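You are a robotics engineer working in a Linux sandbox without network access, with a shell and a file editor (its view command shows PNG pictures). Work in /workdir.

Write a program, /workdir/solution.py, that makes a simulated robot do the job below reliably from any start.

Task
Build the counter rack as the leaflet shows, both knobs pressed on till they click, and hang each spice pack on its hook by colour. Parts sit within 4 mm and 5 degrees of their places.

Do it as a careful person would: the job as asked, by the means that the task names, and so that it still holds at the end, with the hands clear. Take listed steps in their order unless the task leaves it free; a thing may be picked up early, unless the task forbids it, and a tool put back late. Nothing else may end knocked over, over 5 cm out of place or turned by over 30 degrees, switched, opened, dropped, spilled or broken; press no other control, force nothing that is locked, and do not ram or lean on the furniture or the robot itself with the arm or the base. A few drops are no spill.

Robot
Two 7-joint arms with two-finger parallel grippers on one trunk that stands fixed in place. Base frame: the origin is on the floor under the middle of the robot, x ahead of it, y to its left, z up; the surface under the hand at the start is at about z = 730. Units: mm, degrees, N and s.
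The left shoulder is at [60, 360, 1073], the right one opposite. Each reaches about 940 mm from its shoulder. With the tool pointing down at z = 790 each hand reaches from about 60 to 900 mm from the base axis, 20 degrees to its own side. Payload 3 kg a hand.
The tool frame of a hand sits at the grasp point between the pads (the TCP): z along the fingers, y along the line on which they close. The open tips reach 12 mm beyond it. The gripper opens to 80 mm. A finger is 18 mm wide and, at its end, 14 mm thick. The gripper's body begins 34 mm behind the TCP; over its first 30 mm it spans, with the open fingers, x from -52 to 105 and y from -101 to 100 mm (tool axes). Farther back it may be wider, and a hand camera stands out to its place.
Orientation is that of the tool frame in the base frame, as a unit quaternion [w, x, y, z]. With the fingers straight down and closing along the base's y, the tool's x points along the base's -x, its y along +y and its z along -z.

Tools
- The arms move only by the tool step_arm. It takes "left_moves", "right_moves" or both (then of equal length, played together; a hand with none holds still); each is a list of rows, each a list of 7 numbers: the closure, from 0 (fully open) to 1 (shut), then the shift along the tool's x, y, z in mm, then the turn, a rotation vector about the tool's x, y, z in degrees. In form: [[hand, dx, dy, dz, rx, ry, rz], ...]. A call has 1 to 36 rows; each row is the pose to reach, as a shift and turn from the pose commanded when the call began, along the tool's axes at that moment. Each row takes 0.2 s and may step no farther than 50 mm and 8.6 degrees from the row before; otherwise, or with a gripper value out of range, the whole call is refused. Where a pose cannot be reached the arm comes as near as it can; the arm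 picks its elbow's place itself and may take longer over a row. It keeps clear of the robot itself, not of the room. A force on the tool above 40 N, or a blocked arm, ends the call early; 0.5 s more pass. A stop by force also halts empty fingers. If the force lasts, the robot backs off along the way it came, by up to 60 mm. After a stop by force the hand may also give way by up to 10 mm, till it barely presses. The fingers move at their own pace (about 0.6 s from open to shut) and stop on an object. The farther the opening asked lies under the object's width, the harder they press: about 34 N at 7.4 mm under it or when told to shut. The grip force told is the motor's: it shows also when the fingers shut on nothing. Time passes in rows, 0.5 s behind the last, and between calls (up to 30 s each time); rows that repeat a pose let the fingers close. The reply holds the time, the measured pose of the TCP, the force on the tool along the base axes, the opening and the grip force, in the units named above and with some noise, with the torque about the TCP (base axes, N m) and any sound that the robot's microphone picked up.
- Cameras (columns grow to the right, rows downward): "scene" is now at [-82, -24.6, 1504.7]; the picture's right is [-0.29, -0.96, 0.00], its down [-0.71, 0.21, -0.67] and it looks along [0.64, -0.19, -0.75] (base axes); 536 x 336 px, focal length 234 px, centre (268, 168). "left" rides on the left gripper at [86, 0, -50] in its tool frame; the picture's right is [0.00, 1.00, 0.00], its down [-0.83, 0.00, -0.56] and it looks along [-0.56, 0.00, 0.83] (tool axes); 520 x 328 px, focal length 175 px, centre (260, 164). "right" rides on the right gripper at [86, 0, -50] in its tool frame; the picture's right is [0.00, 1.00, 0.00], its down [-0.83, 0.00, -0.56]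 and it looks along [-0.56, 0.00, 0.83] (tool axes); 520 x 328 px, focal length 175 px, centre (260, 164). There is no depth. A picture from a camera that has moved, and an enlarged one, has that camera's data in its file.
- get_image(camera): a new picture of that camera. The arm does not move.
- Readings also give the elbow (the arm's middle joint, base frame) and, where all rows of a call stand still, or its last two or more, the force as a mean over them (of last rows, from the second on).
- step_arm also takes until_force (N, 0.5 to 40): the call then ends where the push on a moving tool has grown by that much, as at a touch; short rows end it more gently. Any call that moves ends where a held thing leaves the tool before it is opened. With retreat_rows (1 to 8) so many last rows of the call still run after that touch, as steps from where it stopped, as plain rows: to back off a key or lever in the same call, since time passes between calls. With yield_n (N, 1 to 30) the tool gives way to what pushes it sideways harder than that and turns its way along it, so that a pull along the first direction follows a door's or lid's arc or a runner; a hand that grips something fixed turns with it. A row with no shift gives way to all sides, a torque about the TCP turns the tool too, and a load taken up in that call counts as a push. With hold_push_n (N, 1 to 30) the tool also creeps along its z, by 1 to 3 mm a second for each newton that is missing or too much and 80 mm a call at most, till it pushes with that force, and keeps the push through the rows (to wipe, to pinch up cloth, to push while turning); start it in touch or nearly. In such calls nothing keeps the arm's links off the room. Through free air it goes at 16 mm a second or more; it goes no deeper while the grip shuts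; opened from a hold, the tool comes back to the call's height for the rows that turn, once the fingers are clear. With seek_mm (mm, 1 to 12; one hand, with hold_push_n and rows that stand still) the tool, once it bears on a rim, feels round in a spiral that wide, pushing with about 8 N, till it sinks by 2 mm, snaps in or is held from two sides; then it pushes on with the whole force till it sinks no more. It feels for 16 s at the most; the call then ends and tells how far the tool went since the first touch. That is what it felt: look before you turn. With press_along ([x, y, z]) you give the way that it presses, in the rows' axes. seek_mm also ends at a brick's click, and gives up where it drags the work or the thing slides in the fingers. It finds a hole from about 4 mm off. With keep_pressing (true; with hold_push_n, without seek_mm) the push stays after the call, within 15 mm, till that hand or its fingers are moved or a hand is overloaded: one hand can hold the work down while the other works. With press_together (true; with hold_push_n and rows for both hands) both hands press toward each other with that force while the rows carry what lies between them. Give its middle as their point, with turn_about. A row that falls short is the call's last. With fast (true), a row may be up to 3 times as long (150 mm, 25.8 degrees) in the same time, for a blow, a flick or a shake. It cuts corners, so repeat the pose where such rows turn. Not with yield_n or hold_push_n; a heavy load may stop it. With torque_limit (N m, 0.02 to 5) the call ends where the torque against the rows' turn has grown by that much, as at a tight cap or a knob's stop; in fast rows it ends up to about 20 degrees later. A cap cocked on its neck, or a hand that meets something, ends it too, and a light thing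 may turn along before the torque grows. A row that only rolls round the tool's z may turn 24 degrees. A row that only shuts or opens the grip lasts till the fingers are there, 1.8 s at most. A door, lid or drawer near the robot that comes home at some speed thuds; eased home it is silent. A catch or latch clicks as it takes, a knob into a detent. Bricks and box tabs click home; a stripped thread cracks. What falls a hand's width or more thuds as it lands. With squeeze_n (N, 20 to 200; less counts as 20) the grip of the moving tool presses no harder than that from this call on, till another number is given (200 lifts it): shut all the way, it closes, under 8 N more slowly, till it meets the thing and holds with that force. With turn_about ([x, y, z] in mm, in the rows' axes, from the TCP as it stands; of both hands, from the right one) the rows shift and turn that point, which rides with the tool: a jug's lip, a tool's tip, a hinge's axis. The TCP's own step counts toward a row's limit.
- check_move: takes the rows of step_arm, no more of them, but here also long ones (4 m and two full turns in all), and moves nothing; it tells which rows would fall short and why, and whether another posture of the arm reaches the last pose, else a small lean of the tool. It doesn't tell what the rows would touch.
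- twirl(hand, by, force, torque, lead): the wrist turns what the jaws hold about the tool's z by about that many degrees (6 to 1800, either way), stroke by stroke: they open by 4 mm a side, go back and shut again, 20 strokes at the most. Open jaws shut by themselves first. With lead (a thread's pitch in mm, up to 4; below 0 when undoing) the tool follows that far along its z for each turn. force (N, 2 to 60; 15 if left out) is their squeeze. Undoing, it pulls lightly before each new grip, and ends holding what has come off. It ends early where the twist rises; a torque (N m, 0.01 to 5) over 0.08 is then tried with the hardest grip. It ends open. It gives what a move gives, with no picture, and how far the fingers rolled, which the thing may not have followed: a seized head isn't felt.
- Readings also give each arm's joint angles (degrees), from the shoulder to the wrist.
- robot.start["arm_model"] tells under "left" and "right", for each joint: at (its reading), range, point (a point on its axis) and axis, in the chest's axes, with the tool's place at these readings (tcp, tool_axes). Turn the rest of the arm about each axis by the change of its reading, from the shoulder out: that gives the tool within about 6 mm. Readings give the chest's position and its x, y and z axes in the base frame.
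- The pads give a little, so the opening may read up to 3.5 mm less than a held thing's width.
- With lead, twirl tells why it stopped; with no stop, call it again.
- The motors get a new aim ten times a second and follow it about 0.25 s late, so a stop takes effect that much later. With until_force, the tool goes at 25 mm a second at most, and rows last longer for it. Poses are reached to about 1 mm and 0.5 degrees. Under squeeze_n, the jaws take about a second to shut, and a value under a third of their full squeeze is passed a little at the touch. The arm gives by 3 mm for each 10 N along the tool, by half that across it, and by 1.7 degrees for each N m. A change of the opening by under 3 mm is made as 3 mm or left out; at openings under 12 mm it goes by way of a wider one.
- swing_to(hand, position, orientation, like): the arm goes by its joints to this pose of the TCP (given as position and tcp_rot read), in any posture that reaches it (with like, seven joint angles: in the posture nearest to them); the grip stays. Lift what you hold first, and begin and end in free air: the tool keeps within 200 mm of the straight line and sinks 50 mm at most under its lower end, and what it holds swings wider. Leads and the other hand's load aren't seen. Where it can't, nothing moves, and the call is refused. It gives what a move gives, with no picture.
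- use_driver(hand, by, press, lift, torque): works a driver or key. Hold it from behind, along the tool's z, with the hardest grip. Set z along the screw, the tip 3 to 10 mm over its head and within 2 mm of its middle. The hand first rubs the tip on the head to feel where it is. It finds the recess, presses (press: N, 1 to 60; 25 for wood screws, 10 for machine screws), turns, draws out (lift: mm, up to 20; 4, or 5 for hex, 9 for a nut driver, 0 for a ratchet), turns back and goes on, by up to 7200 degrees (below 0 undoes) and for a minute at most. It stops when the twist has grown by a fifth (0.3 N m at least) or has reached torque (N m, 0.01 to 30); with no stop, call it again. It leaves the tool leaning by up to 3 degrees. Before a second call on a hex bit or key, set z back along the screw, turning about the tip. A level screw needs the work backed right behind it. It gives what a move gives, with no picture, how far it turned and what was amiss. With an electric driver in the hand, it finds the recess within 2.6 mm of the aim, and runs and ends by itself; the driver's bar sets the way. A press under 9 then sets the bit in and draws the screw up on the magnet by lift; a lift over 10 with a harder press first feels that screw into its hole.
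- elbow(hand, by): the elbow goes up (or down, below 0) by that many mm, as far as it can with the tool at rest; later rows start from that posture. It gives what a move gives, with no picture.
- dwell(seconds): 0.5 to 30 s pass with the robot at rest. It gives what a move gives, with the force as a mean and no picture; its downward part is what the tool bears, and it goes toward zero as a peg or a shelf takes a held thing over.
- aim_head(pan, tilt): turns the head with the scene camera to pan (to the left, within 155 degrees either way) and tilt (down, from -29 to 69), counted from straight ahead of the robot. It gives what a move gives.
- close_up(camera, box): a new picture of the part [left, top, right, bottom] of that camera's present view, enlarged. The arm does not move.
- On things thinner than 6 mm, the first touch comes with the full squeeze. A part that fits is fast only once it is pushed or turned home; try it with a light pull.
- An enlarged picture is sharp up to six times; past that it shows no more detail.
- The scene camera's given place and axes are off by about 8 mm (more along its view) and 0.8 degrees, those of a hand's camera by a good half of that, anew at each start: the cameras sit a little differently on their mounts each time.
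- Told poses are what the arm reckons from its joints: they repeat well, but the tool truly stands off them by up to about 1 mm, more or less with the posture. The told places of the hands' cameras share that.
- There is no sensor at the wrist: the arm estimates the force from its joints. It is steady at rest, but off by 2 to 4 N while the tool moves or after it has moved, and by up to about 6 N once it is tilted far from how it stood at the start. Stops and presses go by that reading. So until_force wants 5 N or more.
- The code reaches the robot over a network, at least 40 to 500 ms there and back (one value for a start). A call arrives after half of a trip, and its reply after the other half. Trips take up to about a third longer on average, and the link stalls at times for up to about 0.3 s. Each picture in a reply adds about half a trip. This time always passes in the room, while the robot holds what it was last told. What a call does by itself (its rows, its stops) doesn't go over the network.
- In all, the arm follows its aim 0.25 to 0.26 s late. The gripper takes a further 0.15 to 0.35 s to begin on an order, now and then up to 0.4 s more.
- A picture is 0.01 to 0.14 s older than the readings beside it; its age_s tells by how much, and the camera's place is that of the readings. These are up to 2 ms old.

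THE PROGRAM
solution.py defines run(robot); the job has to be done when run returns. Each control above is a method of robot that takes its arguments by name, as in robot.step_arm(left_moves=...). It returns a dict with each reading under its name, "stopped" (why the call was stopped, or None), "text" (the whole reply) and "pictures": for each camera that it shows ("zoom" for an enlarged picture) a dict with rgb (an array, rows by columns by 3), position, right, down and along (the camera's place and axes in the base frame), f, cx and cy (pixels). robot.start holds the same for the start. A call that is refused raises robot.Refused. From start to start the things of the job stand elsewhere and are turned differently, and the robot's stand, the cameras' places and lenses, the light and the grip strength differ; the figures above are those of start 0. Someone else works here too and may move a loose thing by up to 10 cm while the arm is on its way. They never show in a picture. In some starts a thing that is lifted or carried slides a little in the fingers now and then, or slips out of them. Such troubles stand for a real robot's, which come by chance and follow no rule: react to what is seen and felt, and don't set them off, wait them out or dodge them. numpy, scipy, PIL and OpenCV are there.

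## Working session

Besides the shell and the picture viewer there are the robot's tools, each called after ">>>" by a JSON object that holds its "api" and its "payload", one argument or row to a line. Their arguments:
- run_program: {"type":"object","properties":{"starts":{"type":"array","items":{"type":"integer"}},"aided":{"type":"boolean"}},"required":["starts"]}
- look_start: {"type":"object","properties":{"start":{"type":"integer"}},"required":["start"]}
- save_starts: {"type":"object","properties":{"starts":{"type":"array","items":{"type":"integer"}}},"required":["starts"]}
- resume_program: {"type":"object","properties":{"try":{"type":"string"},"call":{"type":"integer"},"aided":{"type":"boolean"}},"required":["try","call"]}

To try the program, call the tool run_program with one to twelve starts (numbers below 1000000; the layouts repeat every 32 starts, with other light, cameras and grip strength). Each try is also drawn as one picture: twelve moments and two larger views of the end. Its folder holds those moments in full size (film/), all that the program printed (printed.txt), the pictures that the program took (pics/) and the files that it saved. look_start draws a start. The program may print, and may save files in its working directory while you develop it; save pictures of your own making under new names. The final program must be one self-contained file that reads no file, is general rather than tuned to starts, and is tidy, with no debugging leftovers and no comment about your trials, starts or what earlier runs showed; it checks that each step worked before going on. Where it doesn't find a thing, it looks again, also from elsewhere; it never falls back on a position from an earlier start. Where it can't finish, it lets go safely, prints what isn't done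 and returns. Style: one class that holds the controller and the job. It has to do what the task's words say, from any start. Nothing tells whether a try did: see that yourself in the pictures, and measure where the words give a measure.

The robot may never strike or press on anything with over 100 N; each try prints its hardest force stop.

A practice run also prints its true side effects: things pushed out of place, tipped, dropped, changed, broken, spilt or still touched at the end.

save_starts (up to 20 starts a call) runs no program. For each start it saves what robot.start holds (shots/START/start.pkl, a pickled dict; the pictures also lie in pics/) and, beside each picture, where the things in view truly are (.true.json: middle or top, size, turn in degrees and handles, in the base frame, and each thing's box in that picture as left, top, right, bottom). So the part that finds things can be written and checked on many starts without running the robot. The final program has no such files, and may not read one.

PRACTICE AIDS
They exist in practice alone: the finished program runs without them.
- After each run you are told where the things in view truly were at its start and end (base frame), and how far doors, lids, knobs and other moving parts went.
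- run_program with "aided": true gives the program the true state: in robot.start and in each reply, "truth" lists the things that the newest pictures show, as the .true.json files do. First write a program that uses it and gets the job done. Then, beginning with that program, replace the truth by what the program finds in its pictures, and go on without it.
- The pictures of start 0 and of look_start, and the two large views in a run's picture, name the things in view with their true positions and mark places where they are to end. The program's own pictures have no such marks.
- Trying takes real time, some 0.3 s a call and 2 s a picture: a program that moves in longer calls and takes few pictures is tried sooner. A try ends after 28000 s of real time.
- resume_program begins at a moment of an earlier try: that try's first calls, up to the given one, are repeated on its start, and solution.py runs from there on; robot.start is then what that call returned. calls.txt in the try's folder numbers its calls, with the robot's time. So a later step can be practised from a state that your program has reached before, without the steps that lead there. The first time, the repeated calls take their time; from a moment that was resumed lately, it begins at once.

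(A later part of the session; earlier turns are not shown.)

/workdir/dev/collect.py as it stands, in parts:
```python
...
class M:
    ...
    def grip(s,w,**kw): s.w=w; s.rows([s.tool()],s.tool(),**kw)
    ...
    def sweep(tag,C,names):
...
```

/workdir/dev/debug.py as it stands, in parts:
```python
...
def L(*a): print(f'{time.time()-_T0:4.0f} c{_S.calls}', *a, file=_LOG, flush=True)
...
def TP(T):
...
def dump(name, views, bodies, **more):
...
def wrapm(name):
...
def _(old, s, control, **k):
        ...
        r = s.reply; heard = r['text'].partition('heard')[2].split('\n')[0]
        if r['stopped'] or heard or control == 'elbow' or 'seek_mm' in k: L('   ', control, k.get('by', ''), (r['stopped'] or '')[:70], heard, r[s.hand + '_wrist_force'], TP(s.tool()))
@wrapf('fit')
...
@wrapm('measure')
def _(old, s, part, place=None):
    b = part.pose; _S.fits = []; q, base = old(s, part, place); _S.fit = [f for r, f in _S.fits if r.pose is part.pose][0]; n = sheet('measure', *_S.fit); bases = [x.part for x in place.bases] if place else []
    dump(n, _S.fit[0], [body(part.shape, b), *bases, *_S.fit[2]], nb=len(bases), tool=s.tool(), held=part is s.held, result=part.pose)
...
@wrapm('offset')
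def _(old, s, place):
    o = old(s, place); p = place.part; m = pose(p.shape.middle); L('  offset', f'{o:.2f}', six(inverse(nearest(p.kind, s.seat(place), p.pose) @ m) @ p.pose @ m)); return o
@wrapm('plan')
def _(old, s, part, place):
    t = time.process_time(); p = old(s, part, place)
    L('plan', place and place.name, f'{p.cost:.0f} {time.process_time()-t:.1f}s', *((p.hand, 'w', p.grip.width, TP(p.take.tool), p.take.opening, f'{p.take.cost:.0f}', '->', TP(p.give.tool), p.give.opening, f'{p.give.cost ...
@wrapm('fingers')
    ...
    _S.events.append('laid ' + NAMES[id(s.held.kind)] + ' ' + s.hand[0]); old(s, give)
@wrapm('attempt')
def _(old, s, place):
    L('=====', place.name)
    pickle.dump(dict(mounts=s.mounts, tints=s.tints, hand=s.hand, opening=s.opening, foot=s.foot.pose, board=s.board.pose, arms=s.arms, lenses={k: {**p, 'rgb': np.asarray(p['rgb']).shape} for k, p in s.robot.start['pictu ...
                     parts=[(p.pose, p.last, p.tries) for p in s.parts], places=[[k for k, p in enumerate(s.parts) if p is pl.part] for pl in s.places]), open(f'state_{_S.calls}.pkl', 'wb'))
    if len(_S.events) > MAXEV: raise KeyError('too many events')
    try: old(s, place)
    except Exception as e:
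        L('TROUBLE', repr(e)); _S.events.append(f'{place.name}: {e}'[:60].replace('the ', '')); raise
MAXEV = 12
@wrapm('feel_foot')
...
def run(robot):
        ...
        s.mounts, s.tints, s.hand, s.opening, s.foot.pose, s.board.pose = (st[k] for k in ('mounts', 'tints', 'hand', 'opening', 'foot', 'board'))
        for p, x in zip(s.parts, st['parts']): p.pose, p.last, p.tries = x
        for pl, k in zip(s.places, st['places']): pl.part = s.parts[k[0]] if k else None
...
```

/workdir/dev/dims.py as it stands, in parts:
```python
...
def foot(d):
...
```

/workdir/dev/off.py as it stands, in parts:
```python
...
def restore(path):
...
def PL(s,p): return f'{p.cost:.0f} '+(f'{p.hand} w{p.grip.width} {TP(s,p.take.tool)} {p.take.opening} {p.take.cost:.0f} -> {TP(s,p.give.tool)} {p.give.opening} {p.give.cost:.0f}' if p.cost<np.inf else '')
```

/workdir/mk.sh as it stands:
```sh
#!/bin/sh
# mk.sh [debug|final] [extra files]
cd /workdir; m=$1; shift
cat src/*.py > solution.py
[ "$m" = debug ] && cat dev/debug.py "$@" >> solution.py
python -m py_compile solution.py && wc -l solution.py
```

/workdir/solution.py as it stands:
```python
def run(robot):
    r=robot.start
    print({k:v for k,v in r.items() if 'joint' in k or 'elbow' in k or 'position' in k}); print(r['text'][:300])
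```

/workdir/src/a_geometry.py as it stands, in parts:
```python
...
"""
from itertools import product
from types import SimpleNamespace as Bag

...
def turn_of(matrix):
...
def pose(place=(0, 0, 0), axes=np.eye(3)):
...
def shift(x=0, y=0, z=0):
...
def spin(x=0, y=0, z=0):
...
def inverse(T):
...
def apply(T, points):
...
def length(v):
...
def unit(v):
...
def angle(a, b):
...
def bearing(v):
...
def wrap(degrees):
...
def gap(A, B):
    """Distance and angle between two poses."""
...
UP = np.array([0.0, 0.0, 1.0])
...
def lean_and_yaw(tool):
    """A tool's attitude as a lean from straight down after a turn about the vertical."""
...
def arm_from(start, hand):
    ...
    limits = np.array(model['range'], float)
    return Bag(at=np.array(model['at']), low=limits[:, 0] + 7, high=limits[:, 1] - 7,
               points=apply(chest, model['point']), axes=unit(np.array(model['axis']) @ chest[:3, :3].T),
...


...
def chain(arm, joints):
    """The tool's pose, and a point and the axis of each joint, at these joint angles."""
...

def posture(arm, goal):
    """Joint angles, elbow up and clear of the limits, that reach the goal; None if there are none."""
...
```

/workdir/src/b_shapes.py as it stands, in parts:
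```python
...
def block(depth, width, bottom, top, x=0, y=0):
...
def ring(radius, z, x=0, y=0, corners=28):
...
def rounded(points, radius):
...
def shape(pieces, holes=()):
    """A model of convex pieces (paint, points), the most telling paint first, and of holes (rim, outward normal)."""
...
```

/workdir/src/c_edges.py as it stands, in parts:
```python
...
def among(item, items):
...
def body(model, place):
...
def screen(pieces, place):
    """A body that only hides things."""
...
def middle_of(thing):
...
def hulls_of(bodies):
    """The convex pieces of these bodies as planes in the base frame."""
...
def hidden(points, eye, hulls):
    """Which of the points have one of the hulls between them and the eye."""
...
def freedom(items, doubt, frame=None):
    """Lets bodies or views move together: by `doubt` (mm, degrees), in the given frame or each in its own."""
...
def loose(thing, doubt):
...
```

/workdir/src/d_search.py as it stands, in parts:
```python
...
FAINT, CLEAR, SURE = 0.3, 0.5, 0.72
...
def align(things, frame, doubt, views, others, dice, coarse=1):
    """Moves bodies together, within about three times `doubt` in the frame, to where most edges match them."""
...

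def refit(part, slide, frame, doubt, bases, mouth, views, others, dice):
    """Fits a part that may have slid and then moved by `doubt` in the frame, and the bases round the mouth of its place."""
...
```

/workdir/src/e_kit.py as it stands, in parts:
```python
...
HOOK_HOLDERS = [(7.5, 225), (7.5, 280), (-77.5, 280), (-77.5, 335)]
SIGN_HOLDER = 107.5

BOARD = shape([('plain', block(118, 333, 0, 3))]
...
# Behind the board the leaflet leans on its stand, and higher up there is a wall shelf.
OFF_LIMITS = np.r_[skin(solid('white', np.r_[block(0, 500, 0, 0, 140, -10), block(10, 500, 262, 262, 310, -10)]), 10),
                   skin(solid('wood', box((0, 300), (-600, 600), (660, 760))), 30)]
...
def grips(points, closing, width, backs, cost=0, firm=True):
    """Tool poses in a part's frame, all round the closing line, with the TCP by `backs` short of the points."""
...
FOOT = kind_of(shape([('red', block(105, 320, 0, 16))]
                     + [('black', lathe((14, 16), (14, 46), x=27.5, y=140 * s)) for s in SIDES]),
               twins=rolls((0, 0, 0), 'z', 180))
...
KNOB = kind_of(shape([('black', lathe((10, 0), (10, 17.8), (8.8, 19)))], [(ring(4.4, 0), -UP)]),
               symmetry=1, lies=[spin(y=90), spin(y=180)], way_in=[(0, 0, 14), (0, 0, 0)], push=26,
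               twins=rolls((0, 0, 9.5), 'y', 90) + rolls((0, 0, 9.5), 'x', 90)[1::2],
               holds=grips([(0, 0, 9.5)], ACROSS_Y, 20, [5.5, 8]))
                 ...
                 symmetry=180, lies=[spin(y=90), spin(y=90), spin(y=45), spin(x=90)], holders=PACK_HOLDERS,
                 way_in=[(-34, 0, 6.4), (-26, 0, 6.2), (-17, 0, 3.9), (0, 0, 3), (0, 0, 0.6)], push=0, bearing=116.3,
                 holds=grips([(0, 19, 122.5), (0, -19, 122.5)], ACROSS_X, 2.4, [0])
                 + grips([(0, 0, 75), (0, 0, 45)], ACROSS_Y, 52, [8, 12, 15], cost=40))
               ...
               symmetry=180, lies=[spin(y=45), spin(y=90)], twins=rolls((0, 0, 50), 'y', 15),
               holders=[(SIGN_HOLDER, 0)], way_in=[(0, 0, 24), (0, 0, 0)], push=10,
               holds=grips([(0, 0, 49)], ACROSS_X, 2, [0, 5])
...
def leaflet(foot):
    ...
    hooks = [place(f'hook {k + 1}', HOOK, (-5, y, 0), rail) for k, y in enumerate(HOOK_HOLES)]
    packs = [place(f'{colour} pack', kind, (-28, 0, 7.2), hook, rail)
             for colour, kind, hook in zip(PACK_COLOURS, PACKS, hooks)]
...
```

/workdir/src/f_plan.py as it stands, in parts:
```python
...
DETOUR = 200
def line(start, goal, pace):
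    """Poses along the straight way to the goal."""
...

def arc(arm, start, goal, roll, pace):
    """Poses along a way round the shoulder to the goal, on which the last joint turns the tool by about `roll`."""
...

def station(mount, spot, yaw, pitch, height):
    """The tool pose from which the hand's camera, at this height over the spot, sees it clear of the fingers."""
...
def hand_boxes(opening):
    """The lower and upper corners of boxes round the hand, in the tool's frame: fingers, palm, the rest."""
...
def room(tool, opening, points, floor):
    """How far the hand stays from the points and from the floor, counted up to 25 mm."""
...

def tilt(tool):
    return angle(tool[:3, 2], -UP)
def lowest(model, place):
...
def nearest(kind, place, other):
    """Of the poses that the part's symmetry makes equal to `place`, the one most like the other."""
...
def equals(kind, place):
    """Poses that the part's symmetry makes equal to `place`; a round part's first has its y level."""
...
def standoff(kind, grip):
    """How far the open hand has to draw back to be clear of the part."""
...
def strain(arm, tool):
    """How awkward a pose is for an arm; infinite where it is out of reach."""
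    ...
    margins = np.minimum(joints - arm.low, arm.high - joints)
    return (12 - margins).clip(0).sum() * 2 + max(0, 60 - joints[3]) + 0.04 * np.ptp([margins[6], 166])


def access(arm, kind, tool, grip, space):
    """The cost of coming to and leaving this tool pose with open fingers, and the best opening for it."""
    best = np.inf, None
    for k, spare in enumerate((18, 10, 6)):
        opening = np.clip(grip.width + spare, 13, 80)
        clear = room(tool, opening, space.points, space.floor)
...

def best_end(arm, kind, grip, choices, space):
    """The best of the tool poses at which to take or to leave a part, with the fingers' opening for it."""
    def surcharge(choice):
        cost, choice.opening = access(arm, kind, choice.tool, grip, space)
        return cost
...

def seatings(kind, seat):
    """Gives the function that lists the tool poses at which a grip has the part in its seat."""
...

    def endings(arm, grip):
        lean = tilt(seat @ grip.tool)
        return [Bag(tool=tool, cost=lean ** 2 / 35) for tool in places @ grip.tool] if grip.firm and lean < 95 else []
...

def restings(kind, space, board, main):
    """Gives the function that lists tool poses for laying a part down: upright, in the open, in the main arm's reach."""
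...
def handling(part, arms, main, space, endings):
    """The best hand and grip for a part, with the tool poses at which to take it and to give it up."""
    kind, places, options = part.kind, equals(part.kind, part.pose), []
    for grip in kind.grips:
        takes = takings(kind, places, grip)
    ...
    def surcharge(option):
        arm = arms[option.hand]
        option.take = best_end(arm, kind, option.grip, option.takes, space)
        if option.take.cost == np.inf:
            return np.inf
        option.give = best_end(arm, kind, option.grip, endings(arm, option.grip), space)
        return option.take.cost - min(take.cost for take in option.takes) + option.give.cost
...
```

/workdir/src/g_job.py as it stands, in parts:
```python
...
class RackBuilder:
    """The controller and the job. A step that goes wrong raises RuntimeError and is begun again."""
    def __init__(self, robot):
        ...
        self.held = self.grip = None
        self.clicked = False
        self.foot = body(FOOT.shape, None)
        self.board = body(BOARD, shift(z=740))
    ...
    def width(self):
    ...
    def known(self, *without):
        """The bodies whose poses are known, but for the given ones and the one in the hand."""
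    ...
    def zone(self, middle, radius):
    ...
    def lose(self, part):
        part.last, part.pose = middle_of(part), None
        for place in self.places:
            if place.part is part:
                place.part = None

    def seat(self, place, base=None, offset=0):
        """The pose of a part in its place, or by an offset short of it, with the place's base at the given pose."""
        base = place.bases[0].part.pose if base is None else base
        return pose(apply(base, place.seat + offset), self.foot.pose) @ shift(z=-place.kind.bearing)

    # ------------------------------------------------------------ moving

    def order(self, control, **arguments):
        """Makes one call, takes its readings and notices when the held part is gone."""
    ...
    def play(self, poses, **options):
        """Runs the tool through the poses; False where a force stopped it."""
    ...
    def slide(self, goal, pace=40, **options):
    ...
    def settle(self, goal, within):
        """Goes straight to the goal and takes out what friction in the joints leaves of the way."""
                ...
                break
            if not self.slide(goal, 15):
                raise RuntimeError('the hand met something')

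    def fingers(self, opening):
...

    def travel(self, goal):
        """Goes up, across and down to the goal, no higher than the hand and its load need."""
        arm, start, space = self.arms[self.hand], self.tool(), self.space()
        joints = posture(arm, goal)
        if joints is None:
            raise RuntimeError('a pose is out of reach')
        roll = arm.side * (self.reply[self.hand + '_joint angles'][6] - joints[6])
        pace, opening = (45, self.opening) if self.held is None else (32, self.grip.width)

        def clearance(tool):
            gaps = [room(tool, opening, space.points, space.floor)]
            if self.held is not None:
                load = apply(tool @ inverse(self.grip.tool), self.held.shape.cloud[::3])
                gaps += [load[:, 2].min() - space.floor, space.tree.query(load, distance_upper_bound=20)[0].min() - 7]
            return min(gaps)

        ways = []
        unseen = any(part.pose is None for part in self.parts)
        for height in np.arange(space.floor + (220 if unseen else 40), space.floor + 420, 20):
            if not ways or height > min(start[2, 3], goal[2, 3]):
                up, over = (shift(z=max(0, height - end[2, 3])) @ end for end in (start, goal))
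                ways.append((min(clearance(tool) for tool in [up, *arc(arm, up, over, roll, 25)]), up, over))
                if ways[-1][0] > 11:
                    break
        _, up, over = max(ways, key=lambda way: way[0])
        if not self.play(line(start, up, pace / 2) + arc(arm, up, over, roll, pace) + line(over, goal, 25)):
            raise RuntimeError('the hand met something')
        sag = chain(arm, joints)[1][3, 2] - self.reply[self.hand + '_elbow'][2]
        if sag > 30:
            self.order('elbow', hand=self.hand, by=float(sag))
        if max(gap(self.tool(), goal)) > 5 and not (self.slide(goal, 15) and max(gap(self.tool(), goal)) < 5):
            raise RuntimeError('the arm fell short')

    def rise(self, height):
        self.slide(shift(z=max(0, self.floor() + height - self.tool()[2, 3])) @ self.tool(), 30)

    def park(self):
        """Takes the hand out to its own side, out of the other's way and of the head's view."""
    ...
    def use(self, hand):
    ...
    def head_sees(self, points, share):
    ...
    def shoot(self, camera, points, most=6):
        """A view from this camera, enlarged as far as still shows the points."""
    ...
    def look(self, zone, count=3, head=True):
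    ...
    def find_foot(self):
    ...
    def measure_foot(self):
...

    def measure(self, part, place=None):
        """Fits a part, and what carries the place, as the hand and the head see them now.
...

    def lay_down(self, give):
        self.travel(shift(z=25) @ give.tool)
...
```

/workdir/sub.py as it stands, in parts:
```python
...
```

```bash
cd /workdir && cp -r src src_014 && python --version && python - <<'E'
from sub import sub
import re
# ---- geometry
f='src/a_geometry.py'
sub(f,"low=limits[:, 0] + 7, high=limits[:, 1] - 7,","low=limits[:, 0], high=limits[:, 1],")
s=open(f).read()
s=s[:s.index('def posture(arm, goal):')]+'''def solve(arm, goal, joints, margin=0):
    """Joint angles near the given ones, and by a margin inside their ranges, that reach the goal; else None."""
    joints, low, high = np.array(joints, float), arm.low + margin, arm.high - margin
    ease, middle = np.array([1, 1, 0.35, 1, 1, 1, 1]), (low[6] + high[6]) / 2
    for _ in range(25):
        tool, points, axes = chain(arm, joints)
        error = np.r_[(goal[:3, 3] - tool[:3, 3]) / 300, np.radians(turn_of(goal[:3, :3] @ tool[:3, :3].T))]
        if length(error) < 0.003:
            joints[6] = middle + wrap(joints[6] - middle)
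            return joints if low[6] < joints[6] < high[6] and joints[3] > 38 else None
        J = np.r_[np.cross(axes, tool[:3, 3] - points).T / 300, axes.T] * ease
        step = np.degrees(ease * (J.T @ np.linalg.solve(J @ J.T + 1e-3 * np.eye(6), error)))
        joints += step / max(1, np.abs(step).max() / 30)
        joints[:6] = np.clip(joints, low, high)[:6]
    return None


def posture(arm, goal):
    """Joint angles, elbow up and clear of the limits, that reach the goal; None if there are none."""
    heading = bearing(apply(goal, [0, 0, -200]) - arm.points[0])
    roll = heading - lean_and_yaw(goal)[1]
    return solve(arm, goal, [arm.side * heading, 5, 0, 125, 0, 55, arm.side * roll], margin=9)


'''
s=s.replace("from itertools import product\n","from collections import Counter\nfrom contextlib import suppress\nfrom itertools import product\n")
open(f,'w').write(s)

# ---- search
f='src/d_search.py'
s=open(f).read()
s=s[:s.index('def refit(')]+'''def refit(thing, frame, doubt, bases, mouth, views, others, dice):
    """Fits a body that may have moved by `doubt` in the frame, and the bases round the mouth of its place."""
    ghosts = [body(base.shape, base.pose) for base in bases]
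    freedoms = [freedom([thing], doubt, frame)]
    if ghosts:
        freedoms.append(freedom(ghosts, (1.3, 0.15), mouth))
        align(ghosts, mouth, (1.5, 0.15), views, [*others, thing], dice)
        if ghosts[0].shape.radius < 100:
            freedoms.append(loose(ghosts[0], (0.5, 50 / ghosts[0].shape.radius)))
    align([thing], frame, doubt, views, others + ghosts, dice)
    share = fit(views, [thing, *ghosts], freedoms, others, reaches=(5, 4, 3, 2))
    return Bag(share=share, pose=thing.pose, base=ghosts[0].pose if ghosts else None)


'''
open(f,'w').write(s)

# ---- kit
f='src/e_kit.py'
sub(f,"SIGN_HOLDER = 107.5\n","SIGN_HOLDER, SIGN_DRAWN_OUT = 107.5, -158\n")
sub(f,"block(0, 500, 0, 0, 140, -10), block(10, 500, 262, 262, 310, -10)","block(0, 500, 0, 0, 155, -10), block(10, 500, 268, 268, 340, -10)")
sub(f,"way_in=[(-34, 0, 6.4), (-26, 0, 6.2), (-17, 0, 3.9), (0, 0, 3), (0, 0, 0.6)]","way_in=[(-35, 0, 6.4), (-27, 0, 6.2), (-18, 0, 3.9), (1, 0, 3), (1, 0, -0.8)]")
sub(f,"grips([(0, 19, 122.5), (0, -19, 122.5)]","grips([(0, 19, 125), (0, -19, 125)]")
sub(f,"(-28, 0, 7.2), hook, rail)","(-27, 0, 7.2), hook, rail)")
sub(f,"holders=[(SIGN_HOLDER, 0)]","holders=[(SIGN_HOLDER, 0), (SIGN_HOLDER, SIGN_DRAWN_OUT)]")

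# ---- plan
f='src/f_plan.py'
s=open(f).read()
a,b=s.index('def arc('),s.index('def station(')
s=s[:a]+'''def sweep(arm, start, goal, pace):
    """Poses along the way on which the joints go evenly from one posture to the other."""
    count = np.abs(goal - start).max() / 10
    while True:
        poses = [chain(arm, joints)[0] for joints in np.linspace(start, goal, int(count) + 2)]
        excess = (np.array([gap(a, b) for a, b in zip(poses, poses[1:])]) / (pace, 8)).max()
        if excess <= 1:
            return poses[1:]
        count = (len(poses) - 1) * excess


'''+s[b:]
open(f,'w').write(s)
sub(f,'''def tilt(tool):''','''def pinched(model, place, width):
    """Whether a part that has this pose in the tool's frame lies between the pads."""
    x, y, z = apply(place, model.cloud).T
    return np.any((np.abs(x) < 9) & (np.abs(y) > width / 2 - 2) & (np.abs(z - 2.5) < 8))


def tilt(tool):''')
sub(f,'''    return (12 - margins).clip(0).sum() * 2 + max(0, 60 - joints[3]) + 0.04 * np.ptp([margins[6], 166])''',
'''    return ((21 - margins).clip(0).sum() * 2 + max(0, 60 - joints[3]) + max(0, abs(joints[4]) - 45) / 2
            + 0.04 * (164 - margins[6]))''')
sub(f,"def access(arm, kind, tool, grip, space):","def access(arm, kind, tool, grip, space, spares):")
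sub(f,"enumerate((18, 10, 6))","enumerate(spares)")
sub(f,"np.clip(grip.width + spare, 13, 80)","min(grip.width + spare, 80)")
sub(f,"def best_end(arm, kind, grip, choices, space):","def best_end(arm, kind, grip, choices, space, spares=(10, 6)):")
sub(f,"access(arm, kind, choice.tool, grip, space)","access(arm, kind, choice.tool, grip, space, spares)")
sub(f,"best_end(arm, kind, option.grip, option.takes, space)","best_end(arm, kind, option.grip, option.takes, space, spares=(18, 10, 6))")
s=open(f).read()
a,b=s.index('def seatings('),s.index('def restings(')
s=s[:a]+'''def seatings(part, seat, mounts):
    """Gives the function that lists the tool poses at which a grip has the part in its seat.

    They are the better the less the tool leans, and where the head and the hand see the seat from unlike sides.
    """
    kind, head = part.kind, mounts['scene'][:3, 3]
    places, mouth = equals(kind, nearest(kind, seat, part.pose)), apply(seat, kind.bearing * UP)
    palm = screen([box(*corners.T) for corners in hand_boxes(20)[6:]], None).shape

    def endings(hand, grip):
        lean, choices = tilt(seat @ grip.tool), []
        for k, tool in enumerate(places @ grip.tool if grip.firm and lean < 95 else []):
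            alike = unit(head - mouth) @ unit((tool @ mounts[hand])[:3, 3] - mouth)
            unseen = hidden(mouth + ring(6, 0), head, hulls_of([body(palm, tool)])).mean()
            turned_round = k > 0 and kind.symmetry == 180
            choices.append(Bag(tool=tool, cost=lean ** 2 / 35 + 45 * alike ** 4 + 45 * unseen + 60 * turned_round))
        return choices

    return endings


'''+s[b:]
open(f,'w').write(s)
sub(f,"def restings(kind, space, board, main):","def restings(kind, space, board, arms, main):")
sub(f,'''    def endings(arm, grip):
        reach = [np.abs(length((spots - each.points[0])[:, :2]) - 510).clip(130) for each in (arm, main)]''','''    def endings(hand, grip):
        reach = [np.abs(length((spots - arms[each].points[0])[:, :2]) - 510).clip(130) for each in (hand, main)]''')
sub(f,"endings(arm, option.grip), space)","endings(option.hand, option.grip), space)")
sub(f,"    kind, places, options = part.kind, equals(part.kind, part.pose), []\n","    kind, options = part.kind, []\n    places = equals(kind, part.pose) if kind.symmetry == 1 else part.pose[None]\n")

# ---- job
f='src/g_job.py'
sub(f,"        self.clicked = False\n        self.foot =","        self.clicked = self.sign_ready = self.in_doubt = False\n        self.foot =")
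sub(f,'''            if not self.slide(goal, 15):
                raise RuntimeError('the hand met something')
''','''            if not self.slide(goal, 15, until_force=15):
                raise RuntimeError('the hand met something')
        if max(gap(self.tool(), goal)) > 3:
            raise RuntimeError('the arm fell short')
''')
s=open(f).read()
a,b=s.index('    def travel('),s.index('    def rise(')
s=s[:a]+'''    def travel(self, goal):
        """Goes up, across and down to the goal, no higher than the hand and its load need."""
        arm, start, space = self.arms[self.hand], self.tool(), self.space()
        joints = posture(arm, goal)
        if joints is None:
            raise RuntimeError('a pose is out of reach')
        pace, opening = (45, self.opening) if self.held is None else (32, self.grip.width)

        def clearance(tool):
            gaps = [room(tool, opening, space.points, space.floor)]
            if self.held is not None:
                load = apply(tool @ inverse(self.grip.tool), self.held.shape.cloud[::3])
                gaps += [load[:, 2].min() - space.floor, space.tree.query(load, distance_upper_bound=20)[0].min() - 7]
            return min(gaps)

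        up, over = Bag(tool=start, joints=self.reply[self.hand + '_joint angles']), Bag(tool=goal, joints=joints)
        ways, unseen = [], any(part.pose is None for part in self.parts)
        least = max(space.floor + (220 if unseen else 40), min(start[2, 3], goal[2, 3]))
        for height in np.arange(least, max(least + 1, space.floor + 420), 20):
            for end in (up, over):
                higher = shift(z=max(0, height - end.tool[2, 3])) @ end.tool
                reached = solve(arm, higher, end.joints)
                if reached is not None:
                    end.tool, end.joints = higher, reached
            across = sweep(arm, up.joints, over.joints, pace)
            ways.append((min(clearance(tool) for tool in [up.tool, *across]),
                         line(start, up.tool, pace / 2) + across + line(over.tool, goal, 25)))
            if ways[-1][0] > 11:
                break
        if not self.play(max(ways, key=lambda way: way[0])[1]):
            self.in_doubt = True
            raise RuntimeError('the hand met something')
        sag = chain(arm, joints)[1][3, 2] - self.reply[self.hand + '_elbow'][2]
        if sag > 30:
            self.order('elbow', hand=self.hand, by=float(sag))

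'''+s[b:]
a,b=s.index('    def measure(self'),s.index('    def lay_down(')
s=s[:a]+'''    def measure(self, part, place=None, views=None):
        """Fits a part, and what carries the place, to the views, or as the hand and the head see them now.

        Gives the share of the part's outline that was found, and the pose of the place's base.
        """
        bases = [base.part for base in place.bases] if place else []
        mouth = apply(bases[0].pose, place.seat) if place else middle_of(part)
        if not views:
            points = np.vstack([apply(part.pose, part.shape.marks), mouth])
            views = [self.shoot(self.hand, rounded(points, 12), 2.6)]
            views[0].doubt = 0.01, 0.01
            if self.head_sees(points, 0.2):
                views.append(self.shoot('scene', rounded(points, 45)))

        def fitted(start, frame, doubt):
            others = self.known(part, *bases)
            return refit(body(part.shape, start), frame, doubt, bases, pose(mouth), views, others, self.dice)

        if part is self.held:
            best = self.fit_in_hand(fitted, np.array([3, 0.7, 3, 0.6, 6, 0.6]) * len(views) / 2)
        else:
            doubt = 1.5, 1.5, 1.5 if place else 0.15, *[min(2.5, 100 / part.shape.radius)] * 3
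            best = fitted(part.pose, pose(middle_of(part)), doubt)
        part.pose = best.pose
        return best.share, best.base

    def fit_in_hand(self, fitted, doubt):
        """The best fit of the held part: as it was gripped, as it was last seen, or slid down from there."""
        part, tool = self.held, self.tool()
        caught_anew = abs(self.width() - self.grip.width) > 3
        slides = np.outer((18, 24, 30, 36) if caught_anew else (0, 7, 14), tool[:3, 1] * tool[2, 1] - UP)
        starts = [tool @ inverse(self.grip.first)] + [pose(slide) @ part.pose for slide in slides]

        def merit(found):
            inside = inverse(tool) @ found.pose
            moved = 2 * max(gap(inverse(inside), self.grip.first)) + max(gap(inverse(inside), self.grip.tool))
            return found.share - moved / 900 + pinched(part.shape, inside, self.width())

        best = max((fitted(start, tool @ shift(z=4), doubt) for start in starts), key=merit)
        if caught_anew:
            self.grip.first, self.grip.width = inverse(best.pose) @ tool, self.width()
        return best

    def offset(self, place, views=None):
        """How far the place's part is from where it belongs, in shares of what is allowed; infinite if it is gone."""
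        part, middle = place.part, pose(place.kind.shape.middle)
        before = part.pose
        share, base = self.measure(part, place, views)
        if share < 0.45:
            part.pose = before
            return np.inf
        part.pose = self.seat(place) @ inverse(self.seat(place, base)) @ part.pose
        error = inverse(nearest(part.kind, self.seat(place), part.pose) @ middle) @ part.pose @ middle
        sag = 0.4 if part.kind.bearing else 1
        return max(length(error[:3, 3] * [1, 1, sag]) / 4, length(turn_of(error)) / 5)

    # ------------------------------------------------------------ handling a part

    def plan(self, part, seat=None):
        """The cheapest way to take a part into a seat or, with no seat, to lay it down for a better grip."""
        space = self.space(part)
        if seat is None:
            endings = restings(part.kind, space, self.board.pose, self.arms, self.main)
        else:
            endings = seatings(part, seat, self.mounts)
        space = Bag(points=space.points, floor=min(space.floor, lowest(part.shape, part.pose) + 1))
        return handling(part, self.arms, self.main, space, endings)

    def take(self, plan):
        """Checks from just above that the part is still there, and grips it."""
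        if plan.cost == np.inf:
            raise RuntimeError('the hand cannot get at the part')
        part, tool = plan.part, plan.take.tool
        on_part, back = inverse(part.pose) @ tool, shift(z=-standoff(part.kind, plan.grip.tool))
        self.use(plan.hand)
        self.opening = plan.take.opening
        self.travel(tool @ back)
        if self.measure(part)[0] < 0.5:
            self.lose(part)
            raise RuntimeError('the part is no longer where it was seen')
        tool = part.pose @ on_part
        self.settle(tool @ back, 1.2)
        self.slide(tool, 5, until_force=8)
        if gap(self.tool(), tool)[0] > 4:
            raise RuntimeError('the fingers met something on the way to the part')
        self.fingers(0)
        if not max(0.8, plan.grip.width - 4) < self.width() < plan.grip.width + 1.5:
            self.fingers(plan.take.opening)
            raise RuntimeError('the fingers did not close on the part as planned')
        self.held, self.grip = part, Bag(tool=plan.grip.tool, first=plan.grip.tool, width=self.width())

    def release(self, opening):
        part, self.held = self.held, None
        self.fingers(opening)
        self.slide(self.tool() @ shift(z=-standoff(part.kind, self.grip.tool)), 12)

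    def lay_down(self, give):
        self.travel(shift(z=25) @ give.tool)
        self.slide(give.tool, 3, until_force=6)
        self.release(give.opening)

    def aim(self, place):
        """Measures how the held part sits in the fingers and where its place is; gives the tool's way in, if any."""
        part = self.held
        share, base = self.measure(part, place)
        if share < 0.45:
            return []
        self.grip.tool = inverse(part.pose) @ self.tool()
        return [nearest(part.kind, self.seat(place, base, offset), part.pose) @ self.grip.tool
                for offset in part.kind.way_in]

    def line_up(self, place, aside):
        """Brings the held part to the start of its way in, shifted aside, and gives that way."""
        way = []
        for _ in range(4):
            way = [aside @ step for step in self.aim(place)]
            close = way and max(gap(self.tool(), way[0])) < 3 + length(aside[:3, 3])
            self.settle(way[0] if way else shift(-8, 0, 8) @ self.tool(), place.kind.play)
            if close:
                break
        if not way:
            raise RuntimeError('the part is not seen clearly in the fingers')
        return way

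    def insert(self, place):
        """Brings the held part into its place. Where it catches, it is aimed anew and tried a little aside."""
        kind, heading = place.kind, spin(z=lean_and_yaw(self.tool())[1])
        for count, (x, y) in enumerate([(0, 0), (0, 0), (1, 0), (-1, 0), (0, 0.8), (0, -0.8), (2, 0), (-2, 0)]):
            way = self.line_up(place, pose(apply(heading, (x, y, 0)) * (0.7 + kind.play)))
            if self.press(kind, way[-1], kind.push * min(1 + count / 10, 1.25)) if kind.push else self.thread(way):
                return
            self.slide(way[0], 5)
        raise RuntimeError('the part does not go into its place')

    def press(self, kind, home, force):
        """Lowers the held part till it bears; True if it is then home, and has clicked where it has to."""
        self.clicked = False
        self.slide(shift(z=-3 - 0.35 * force) @ home, 2 if kind.way_in[0, 2] > 30 else 1.2, until_force=force)
        return self.clicked if kind is KNOB else self.tool()[2, 3] - home[2, 3] < 4

    def thread(self, way):
        """Leads the held pack over the tip of its hook and along it."""
        return self.play([step for a, b in zip(way, way[1:]) for step in line(a, b, 3)], until_force=6)

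    def recover(self):
        """After a mishap: lays down what is still in the hand, or draws the empty hand back."""
        if self.held is None:
            self.slide(self.tool() @ shift(z=-30), 10)
            return
        kind, space = self.held.kind, self.space()
        gives = restings(kind, space, self.board.pose, self.arms, self.main)(self.hand, self.grip)
        give = best_end(self.arms[self.hand], kind, self.grip, gives, space)
        if give.cost < np.inf:
            self.lay_down(give)
        else:
            self.slide(shift(z=space.floor - lowest(kind.shape, self.held.pose)) @ self.tool(), 4, until_force=6)
            self.release(min(self.grip.width + 10, 80))

    # ------------------------------------------------------------ the job

    def prepare(self):
        """Finds the rack and calibrates the cameras on it."""
        for self.hand in self.arms:
            self.park()
        self.find_foot()
        self.main = min(self.arms, key=lambda hand: length(self.arms[hand].points[0] - middle_of(self.foot)))
        self.hand = self.main
        self.measure_foot()
        self.park()
        stretches = [apply(self.foot.pose, block(200, 380, 0, 50, y=y)) for y in (0, 220, -220)]
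        self.adopt('scene', [self.shoot('scene', stretch) for stretch in stretches])

    def choose(self, place):
        """Picks a loose part for a place and takes a close look at it."""
        self.use(self.main)
        parts = self.seek(place.kind)
        if not parts:
            raise RuntimeError('the part is not to be found')
        goal = middle_of(self.foot) if len(parts) == 1 else self.seat(place)[:3, 3]
        part = min(parts, key=lambda part: length(middle_of(part) - goal) + 2 * angle(part.pose[:3, 2], UP)
                   + 100 * part.tries)
        part.tries += 1
        if not self.locate(part, part.pose):
            self.lose(part)
            raise RuntimeError('the part is not where it was seen')
        return part

    def draw_out_sign(self):
        """Slides the sign along its holder: right behind the finished rack the hand would have no room for it."""
        part = self.choose(self.places[-1])
        x, y, _ = apply(inverse(self.board.pose), part.pose[:3, 3])
        if abs(x - SIGN_HOLDER) < 8 and y > SIGN_DRAWN_OUT + 15:
            move = pose(self.board.pose[:3, 1] * (SIGN_DRAWN_OUT - y))
            plan = self.plan(part, move @ part.pose)
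            self.take(plan)
            start, lift = self.tool(), shift(z=2.5)
            arrived = self.play([lift @ start, *line(lift @ start, lift @ move @ start, 5), move @ start], until_force=9)
            self.release(plan.take.opening)
            if not arrived:
                raise RuntimeError('the sign caught on something')
        self.sign_ready = True

    def fill_place(self):
        """One go at the next place: fetches a part for it and puts it in, or lays it down for a better grip."""
        place = self.open_places()[0]
        part, kind, seat = self.choose(place), place.kind, self.seat(place)
        plan = self.plan(part, seat)
        hangs = kind.bearing and (np.abs(apply(inverse(seat) @ part.pose, kind.bearing * UP) - kind.bearing * UP)
                                  < (30, 8, 8)).all()
        if plan.cost > DETOUR and not hangs:
            detour = self.plan(part)
            if detour.cost + DETOUR / 2 < plan.cost:
                self.take(detour)
                self.lay_down(detour.give)
                return
        self.take(plan)
        self.in_doubt = True
        if hangs:
            self.thread([self.tool(), *self.aim(place)[-2:]])
        else:
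            hover = self.seat(place, offset=kind.way_in[0] + 20 * unit(kind.way_in[0]))
            self.travel(hover @ inverse(seat) @ plan.give.tool)
            self.insert(place)
        self.release(plan.give.opening)
        place.part = part
        if self.offset(place) > 0.75:
            self.inspect(place, min(0.85 + 0.1 * (part.tries - 1), 1.2))
        self.in_doubt = not self.open_places()

    def inspect(self, place, allowed):
        """Looks at a placed part from several sides, and frees the place if the part is not right in it."""
        part = place.part
        offset = self.offset(place, self.look(self.zone(middle_of(part), part.shape.radius + 30), 4))
        if offset > allowed:
            self.vacate(place)
            if offset == np.inf:
                self.lose(part)
            raise RuntimeError(f'the {place.name} does not sit right')

    def review(self):
        """Looks the whole rack over: follows it if it has been pushed, and inspects the parts that look amiss."""
        self.use(self.main)
        self.park()
        views = self.look(self.zone(apply(self.foot.pose, 110 * UP), 180), 4)
        filled = [place for place in self.places if place.part is not None]
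        ghost, level = body(FOOT.shape, self.foot.pose), (4, 4, 0.01, 0.01, 0.01, 1.5)
        align([ghost], ghost.pose, level, views, self.known(self.foot), self.dice, coarse=2)
        seen = fit(views, [ghost], [freedom([ghost], level)], self.known(self.foot))
        if seen > CLEAR and (np.array(gap(ghost.pose, self.foot.pose)) > (1.5, 0.5)).any():
            move = ghost.pose @ inverse(self.foot.pose)
            for thing in [self.foot] + [place.part for place in filled]:
                thing.pose = move @ thing.pose
        for place in filled:
            before = place.part.pose
            amiss = self.offset(place, views) > 1.5
            place.part.pose = before
            if amiss:
                self.inspect(place, 1.5)
        self.in_doubt = False

    def next_step(self):
        if 'scene' not in self.tints:
            return self.prepare
        if not self.sign_ready:
            return self.draw_out_sign
        if self.in_doubt:
            return self.review
        return self.fill_place if self.open_places() else None

    def build(self):
        """Takes step after step till the job is done or one step has failed too often."""
        tries, mishap = Counter(), None
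        for step in iter(self.next_step, None):
            stage = step, len(self.open_places())
            tries[stage] += 1
            if tries[stage] > 12:
                break
            try:
                if mishap:
                    self.recover()
                step()
                mishap = None
            except (RuntimeError, self.robot.Refused) as error:
                mishap = error
        with suppress(RuntimeError, self.robot.Refused):
            if mishap:
                self.recover()
            self.park()
        if self.next_step():
            undone = ', '.join(place.name for place in self.open_places()) or 'the last check'
            print(f'Not done: {undone} ({mishap or "no good grip was found"}).')
        else:
            print('The rack is built and the packs hang on it.')


def run(robot):
    RackBuilder(robot).build()
'''
open(f,'w').write(s)
sub(f,'''        part.last, part.pose = middle_of(part), None
        for place in self.places:
            if place.part is part:
                place.part = None
''','''        part.last, part.pose = middle_of(part), None

    def open_places(self):
        return [place for place in self.places if place.part is None]

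    def vacate(self, place):
        """Counts a place as open again, and with it the places that it carries."""
        place.part = None
        for other in self.places:
            if among(place, other.bases):
                self.vacate(other)
''')
E
```

```text
Python 3.13.15
```

```bash
cd /workdir && python - <<'E'
from sub import sub
f='src/g_job.py'
sub(f,'''    def vacate(self, place):
        """Counts a place as open again, and with it the places that it carries."""
        place.part = None
        for other in self.places:
            if among(place, other.bases):
                self.vacate(other)

''','')
sub(f,"            self.vacate(place)\n","            place.part = None\n")
sub(f,'''        for place in filled:
            before = place.part.pose
            amiss = self.offset(place, views) > 1.5
            place.part.pose = before
            if amiss:
                self.inspect(place, 1.5)
''','''        carriers = [base for place in filled for base in place.bases]
        for place in filled:
            before = place.part.pose
            amiss = not among(place, carriers) and self.offset(place, views) > 1.2
            place.part.pose = before
            if amiss:
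                self.inspect(place, 1.2)
''')
sub(f,'''    def choose(self, place):
        """Picks a loose part for a place and takes a close look at it."""
        self.use(self.main)
        parts = self.seek(place.kind)''','''    def choose(self, kind, goal):
        """Picks a loose part of the kind, best an upright one near its goal, and takes a close look at it."""
        self.use(self.main)
        parts = self.seek(kind)''')
sub(f,'''        goal = middle_of(self.foot) if len(parts) == 1 else self.seat(place)[:3, 3]
        part = min(parts, key=lambda part: length(middle_of(part) - goal) + 2 * angle(part.pose[:3, 2], UP)
                   + 100 * part.tries)
''','''        part = min(parts, key=lambda part: gap(part.pose, goal)[0] + 2 * angle(part.pose[:3, 2], UP) + 100 * part.tries)
''')
sub(f,"self.choose(self.places[-1])","self.choose(SIGN, self.foot.pose)")
sub(f,'''        part, kind, seat = self.choose(place), place.kind, self.seat(place)
        plan = self.plan(part, seat)
        hangs = kind.bearing and (np.abs(apply(inverse(seat) @ part.pose, kind.bearing * UP) - kind.bearing * UP)
                                  < (30, 8, 8)).all()
''','''        kind, seat = place.kind, self.seat(place)
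        part, eyelet = self.choose(kind, seat), kind.bearing * UP
        hangs = kind.bearing and (np.abs(apply(inverse(seat) @ part.pose, eyelet) - eyelet) < (30, 8, 8)).all()
        plan = self.plan(part, seat)
''')
f='dev/debug.py'
sub(f,'''def _(old, s, part, place=None):
    b = part.pose; _S.fits = []; q, base = old(s, part, place);''','''def _(old, s, part, place=None, views=None):
    b = part.pose; _S.fits = []; q, base = old(s, part, place, views);''')
sub(f,'''def _(old, s, place):
    o = old(s, place); p''','''def _(old, s, place, *a):
    o = old(s, place, *a); p''')
sub(f,"L('  offset', f'{o:.2f}'","L('  offset', place.name, f'{o:.2f}'")
sub(f,'''def _(old, s, part, place):
    t = time.process_time(); p = old(s, part, place)
    L('plan', place and place.name,''','''def _(old, s, part, seat=None):
    t = time.process_time(); p = old(s, part, seat)
    L('plan', 'lay' if seat is None else 'seat',''')
sub(f,'''@wrapm('attempt')
def _(old, s, place):
    L('=====', place.name)
    pickle.dump(dict(mounts''','''@wrapm('travel')
def _(old, s, goal):
    old(s, goal); j = np.array(s.reply[s.hand + '_joint angles']); m = posture(s.arms[s.hand], goal); g = gap(s.tool(), goal)
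    if np.abs(j - m).max() > 35 or max(g) > 4: L('    travel', TP(goal), np.round(g, 1), j.round(), m.round(), s.reply['text'][:200].replace('\\n', '|') if max(g) > 4 else '')
    if max(g) > 4: _S.events.append('short')
def _step(old, s):
    name = s.open_places()[0].name if old.__name__ == 'fill_place' else old.__name__
    L('=====', name)
    pickle.dump(dict(flags=(s.sign_ready, s.in_doubt), mounts''')
sub(f,'''    try: old(s, place)
    except Exception as e:
        L('TROUBLE', repr(e)); _S.events.append(f'{place.name}: {e}'[:60].replace('the ', '')); raise
''','''    try: old(s)
    except Exception as e:
        L('TROUBLE', repr(e)); _S.events.append(f'{name}: {e}'[:60].replace('the ', '')); raise
for _n in ('fill_place', 'review', 'draw_out_sign'): wrapm(_n)(_step)
''')
sub(f,"        for p, x in zip(s.parts, st['parts'])","        s.sign_ready, s.in_doubt = st['flags']\n        for p, x in zip(s.parts, st['parts'])")
sub(f,"or 'seek_mm' in k","")
E
cat dev/t10.py; cd dev; cat > t15.py <<'E'
from off import *
for run in ('014_start0','014_start6'):
  for f in sorted(glob.glob(f'../runs/{run}/state_*.pkl'),key=lambda x:int(x.split('_')[-1][:-4]))[1:15 if run[-1]=='0' else 9]:
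    s=restore(f)
    for a in s.arms.values(): a.low=a.low-7; a.high=a.high+7
    pl=s.open_places()[0]; sg=s.parts[-1]
    if pl.name=='right post':
        t=time.time(); print('draw',PL(s,s.plan(sg,pose(s.board.pose[:3,1]*-158)@sg.pose)),round(time.time()-t,1))
    sg.pose=pose(s.board.pose[:3,1]*-158)@sg.pose
    ps=[p for p in s.loose_parts() if p.kind is pl.kind and p.pose is not None]
    if ps: t=time.time(); print(pl.name,PL(s,s.plan(ps[0],s.seat(pl))),round(time.time()-t,1))
E
python t15.py
```

```text
from off import *
s=restore('/workdir/runs/013_start0/state_213.pkl'); pl=s.places[5]; part=s.parts[5]; sp=s.space(part); seat=s.seat(pl)
print(P(s,seat))
for g in HOOK.grips:
    t=seat@g.tool
    if g.firm and tilt(t)<20:
        print(TP(s,t),[round(room(t,o,sp.points,sp.floor),1) for o in (16,22,34)],room(g.tool,20,HOOK.shape.cloud,-np.inf),standoff(HOOK,g.tool),strain(s.arms['right'],t),access(s.arms['right'],HOOK,t,g,sp))
draw 128 right w2 [107.   84.9  47.8] y90 l[0. 1.] 20 48 -> [107.  -73.1  47.8] y90 l[0. 1.] 12 56 0.9
right post 19 right w14 [  72.  -214.4  157. ] y137 l[0. 0.] 32 9 -> [  27.5 -140.   161. ] y152 l[0. 0.] 24 10 0.2
rail 58 right w28 [-152.9   -1.3   20.8] y90 l[15.  0.] 46 40 -> [ 27.5  -1.4 177.3] y90 l[15. -0.] 38 18 0.4
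left knob 151 left w20 [-218.8 -131.9   16.8] y-64 l[-20.  -9.] 38 25 -> [ 28.9 141.5 198.4] y-118 l[-13.   7.] 30 31 6.7
hook 1 152 right w14 [  8.4 233.3  36.6] y90 l[-36.   1.] 32 44 -> [ 22.6 100.4 202. ] y90 l[-15.  -0.] 24 68 1.7
hook 2 95 right w14 [-100.8  321.5   34.5] y-165 l[15. 20.] 32 31 -> [ 22.8  28.3 201.9] y90 l[15. -0.] 24 24 0.7
hook 3 89 right w14 [-104.7  320.5   35. ] y12 l[18.  5.] 32 25 -> [ 22.9 -31.7 202.2] y-90 l[ 0. -0.] 24 24 0.6
hook 4 70 right w16 [-28.1 409.8  27.3] y155 l[ -8. -19.] 34 15 -> [ 19.6 -95.7 193.8] y-180 l[-0. -0.] 26 45 0.5
green pack 48 right w2.4 [ -87.9 -259.3  123.8] y91 l[ 0. -1.] 20.4 9 -> [ -4.7  77.  195.5] y90 l[ 0. -0.] 12.4 39 0.2
yellow pack 53 right w2.4 [   2.3 -259.   125.4] y91 l[ 1. -1.] 20.4 9 -> [ -4.4  13.7 195.2] y90 l[ 0. -0.] 12.4 45 0.2
red pack 49 right w2.4 [ -88.3 -346.2  125.9] y92 l[-2. -2.] 20.4 9 -> [ -3.9 -51.  194.6] y90 l[ 0. -0.] 12.4 41 0.3
blue pack 53 right w2.4 [   2.5 -346.4  125.6] y91 l[-1. -1.] 20.4 8 -> [  -3.6 -114.6  194.8] y90 l[ 0. -0.] 12.4 45 0.3
sign 80 right w2 [ 107.1 -193.1   52.4] y90 l[0. 1.] 20 39 -> [ 36.9 -34.6 233.6] y90 l[ 0. -0.] 12 7 0.3
sign 77 right w2 [ 107.9 -193.9   52.7] y90 l[0. 1.] 20 35 -> [ 36.9 -34.6 233.6] y90 l[ 0. -0.] 12 7 0.3
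draw 142 right w2 [108.   34.4  47.8] y-90 l[ 0. -9.] 20 31 -> [ 108.  -123.6   47.8] y-90 l[ 0. -9.] 12 87 2.4
right post 18 right w14 [  74.8 -215.5  155.2] y142 l[0. 0.] 32 9 -> [  27.5 -140.   161. ] y146 l[0. 0.] 24 9 0.3
rail 71 right w28 [-128.8   19.8   19.8] y101 l[-14.   2.] 46 44 -> [ 27.5  -2.1 179.7] y-90 l[15. -0.] 38 22 0.7
left knob 42 right w20 [-191.5 -134.2   16. ] y101 l[6. 1.] 38 18 -> [ 28.  140.  198.1] y116 l[0. 0.] 30 19 4.9
hook 1 79 right w16 [-159.9  284.8   31. ] y-145 l[ 13. -21.] 34 22 -> [ 19.5  96.  197.5] y-180 l[-0. -0.] 26 40 0.7
hook 2 76 right w16 [-158.8  285.5   28.3] y-145 l[ 13. -21.] 34 23 -> [ 19.7  32.  194.3] y-180 l[-0. -0.] 26 43 0.6
hook 2 76 right w16 [-158.8  285.5   28.3] y-145 l[ 13. -21.] 34 23 -> [ 19.7  32.  194.3] y-180 l[-0. -0.] 26 43 0.6
hook 2 62 right w16 [-155.5  240.1   28.8] y180 l[ 0. -2.] 34 9 -> [ 19.7  32.  194.3] y-180 l[-0. -0.] 26 43 0.4
```

```bash
cd /workdir && grep -A3 "plan.*knob" runs/014_start0/log.txt | grep "plan\|grip" | cut -c1-170; grep -h "  grip" runs/014_start*/log.txt | sed 's/.*\] \[/[/' | awk '{gsub(/[\[\]]/," "); if ($4>150 || $6<10) print}'; cd dev; python - <<'E'
from off import *
s=restore('../runs/014_start0/state_213.pkl') if 0 else restore(sorted(glob.glob('../runs/014_start0/state_*.pkl'))[0])
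for a in s.arms.values(): a.low=a.low-7; a.high=a.high+7
a=s.arms['right']
for r in (150,200,250,275,300,350,400,500,700,800):
  print(r,[ (None if (j:=posture(a,T:=pose((60+r,-380,z),DOWN))) is None else (j.round().astype(int).tolist(),round(strain(a,T)))) for z in (756,900,1070)])
E
```

```text
 374 c133 plan left knob 76 7.7s right w 20 [-214.2 -135.9   18. ] y-22 l[ 5. 14.] 38 43 -> [ 27.9 141.8 198.4] y92 l[-15.  -0.] 38 28
 405 c140   grip 19.2 [-0.9, -0.4, 0.4] [-57.  17.  31. 165. -47.  15.  40.]
 566 c194 plan right knob 34 2.8s right w 20 [-154.8  255.3   15.3] y98 l[-0.  0.] 38 13 -> [  27.7 -139.8  198.3] y32 l[ 0. -0.] 38 16
 581 c199   grip 18.9 [-0.2, -1.4, 1.2] [ 35.  27.   8. 139. -17.  16. -42.]
 -17.  20.  17. 158. -59.   6. -33. 
 -57.  17.  31. 165. -47.  15.  40. 
  -0.  18.   5. 161. -37.   2. -49. 
 -38.  25.  34. 154. -14.  13.  74. 
  28.  27.  -7. 148. -36.  -7.  36. 
  39.  33.  -2. 131. -26.   0.  30. 
  27.  16.  -7. 162.  32.   8. -97. 
 -10.  14.  -1. 164. -44.  31.  -4. 
   76.   39.  -28.  127.  -26.    4. -101. 
   28.   -2.  -56.  158.   -3.   23. -116. 
  24.  -8. -25. 152.  -5.  35. -86. 
   40.   22.  -16.  152.   42.   10. -114. 
   -9.   28.   -8.  138.   91.    6. -102. 
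   24.   32.   24.  131.   78.    1. -113. 
150 [None, None, None]
200 [None, None, None]
250 [None, None, None]
275 [None, None, ([-4, -53, 0, 163, 0, 70, -4], 21)]
300 [None, None, ([-4, -47, 0, 160, 0, 67, -4], 15)]
350 [([-3, 18, 0, 161, 0, 0, -3], 18), ([-3, -15, 0, 165, 0, 30, -3], 25), ([-3, -36, 0, 153, 0, 63, -3], 2)]
400 [([-3, 21, 0, 153, 0, 6, -3], 2), ([-3, -6, 0, 156, 0, 30, -3], 8), ([-3, -26, 0, 145, 0, 61, -3], 2)]
500 [([-2, 29, 0, 135, 0, 16, -2], 2), ([-2, 8, 0, 137, 0, 35, -2], 2), ([-2, -8, 0, 128, 0, 60, -2], 2)]
700 [([-2, 52, 0, 87, 0, 40, -2], 2), ([-2, 37, 0, 90, 0, 53, -2], 2), ([-2, 28, 0, 79, 0, 73, -2], 2)]
800 [None, ([-1, 64, 0, 42, 0, 74, -1], 20), None]
```

```bash
cd /workdir && sed -i 's/margin=9)/margin=7)/' src/a_geometry.py && sed -i 's/(21 - margins)/(19 - margins)/' src/f_plan.py && cd dev && python t15.py | grep knob; cd .. && ./mk.sh debug
```

```text
left knob 151 left w20 [-218.8 -131.9   16.8] y-64 l[-20.  -9.] 38 25 -> [ 28.9 141.5 198.4] y-118 l[-13.   7.] 30 31 6.7
left knob 40 right w20 [-191.5 -134.2   16. ] y101 l[6. 1.] 38 15 -> [ 28.  140.  198.1] y116 l[0. 0.] 30 19 4.3
1820 solution.py
```

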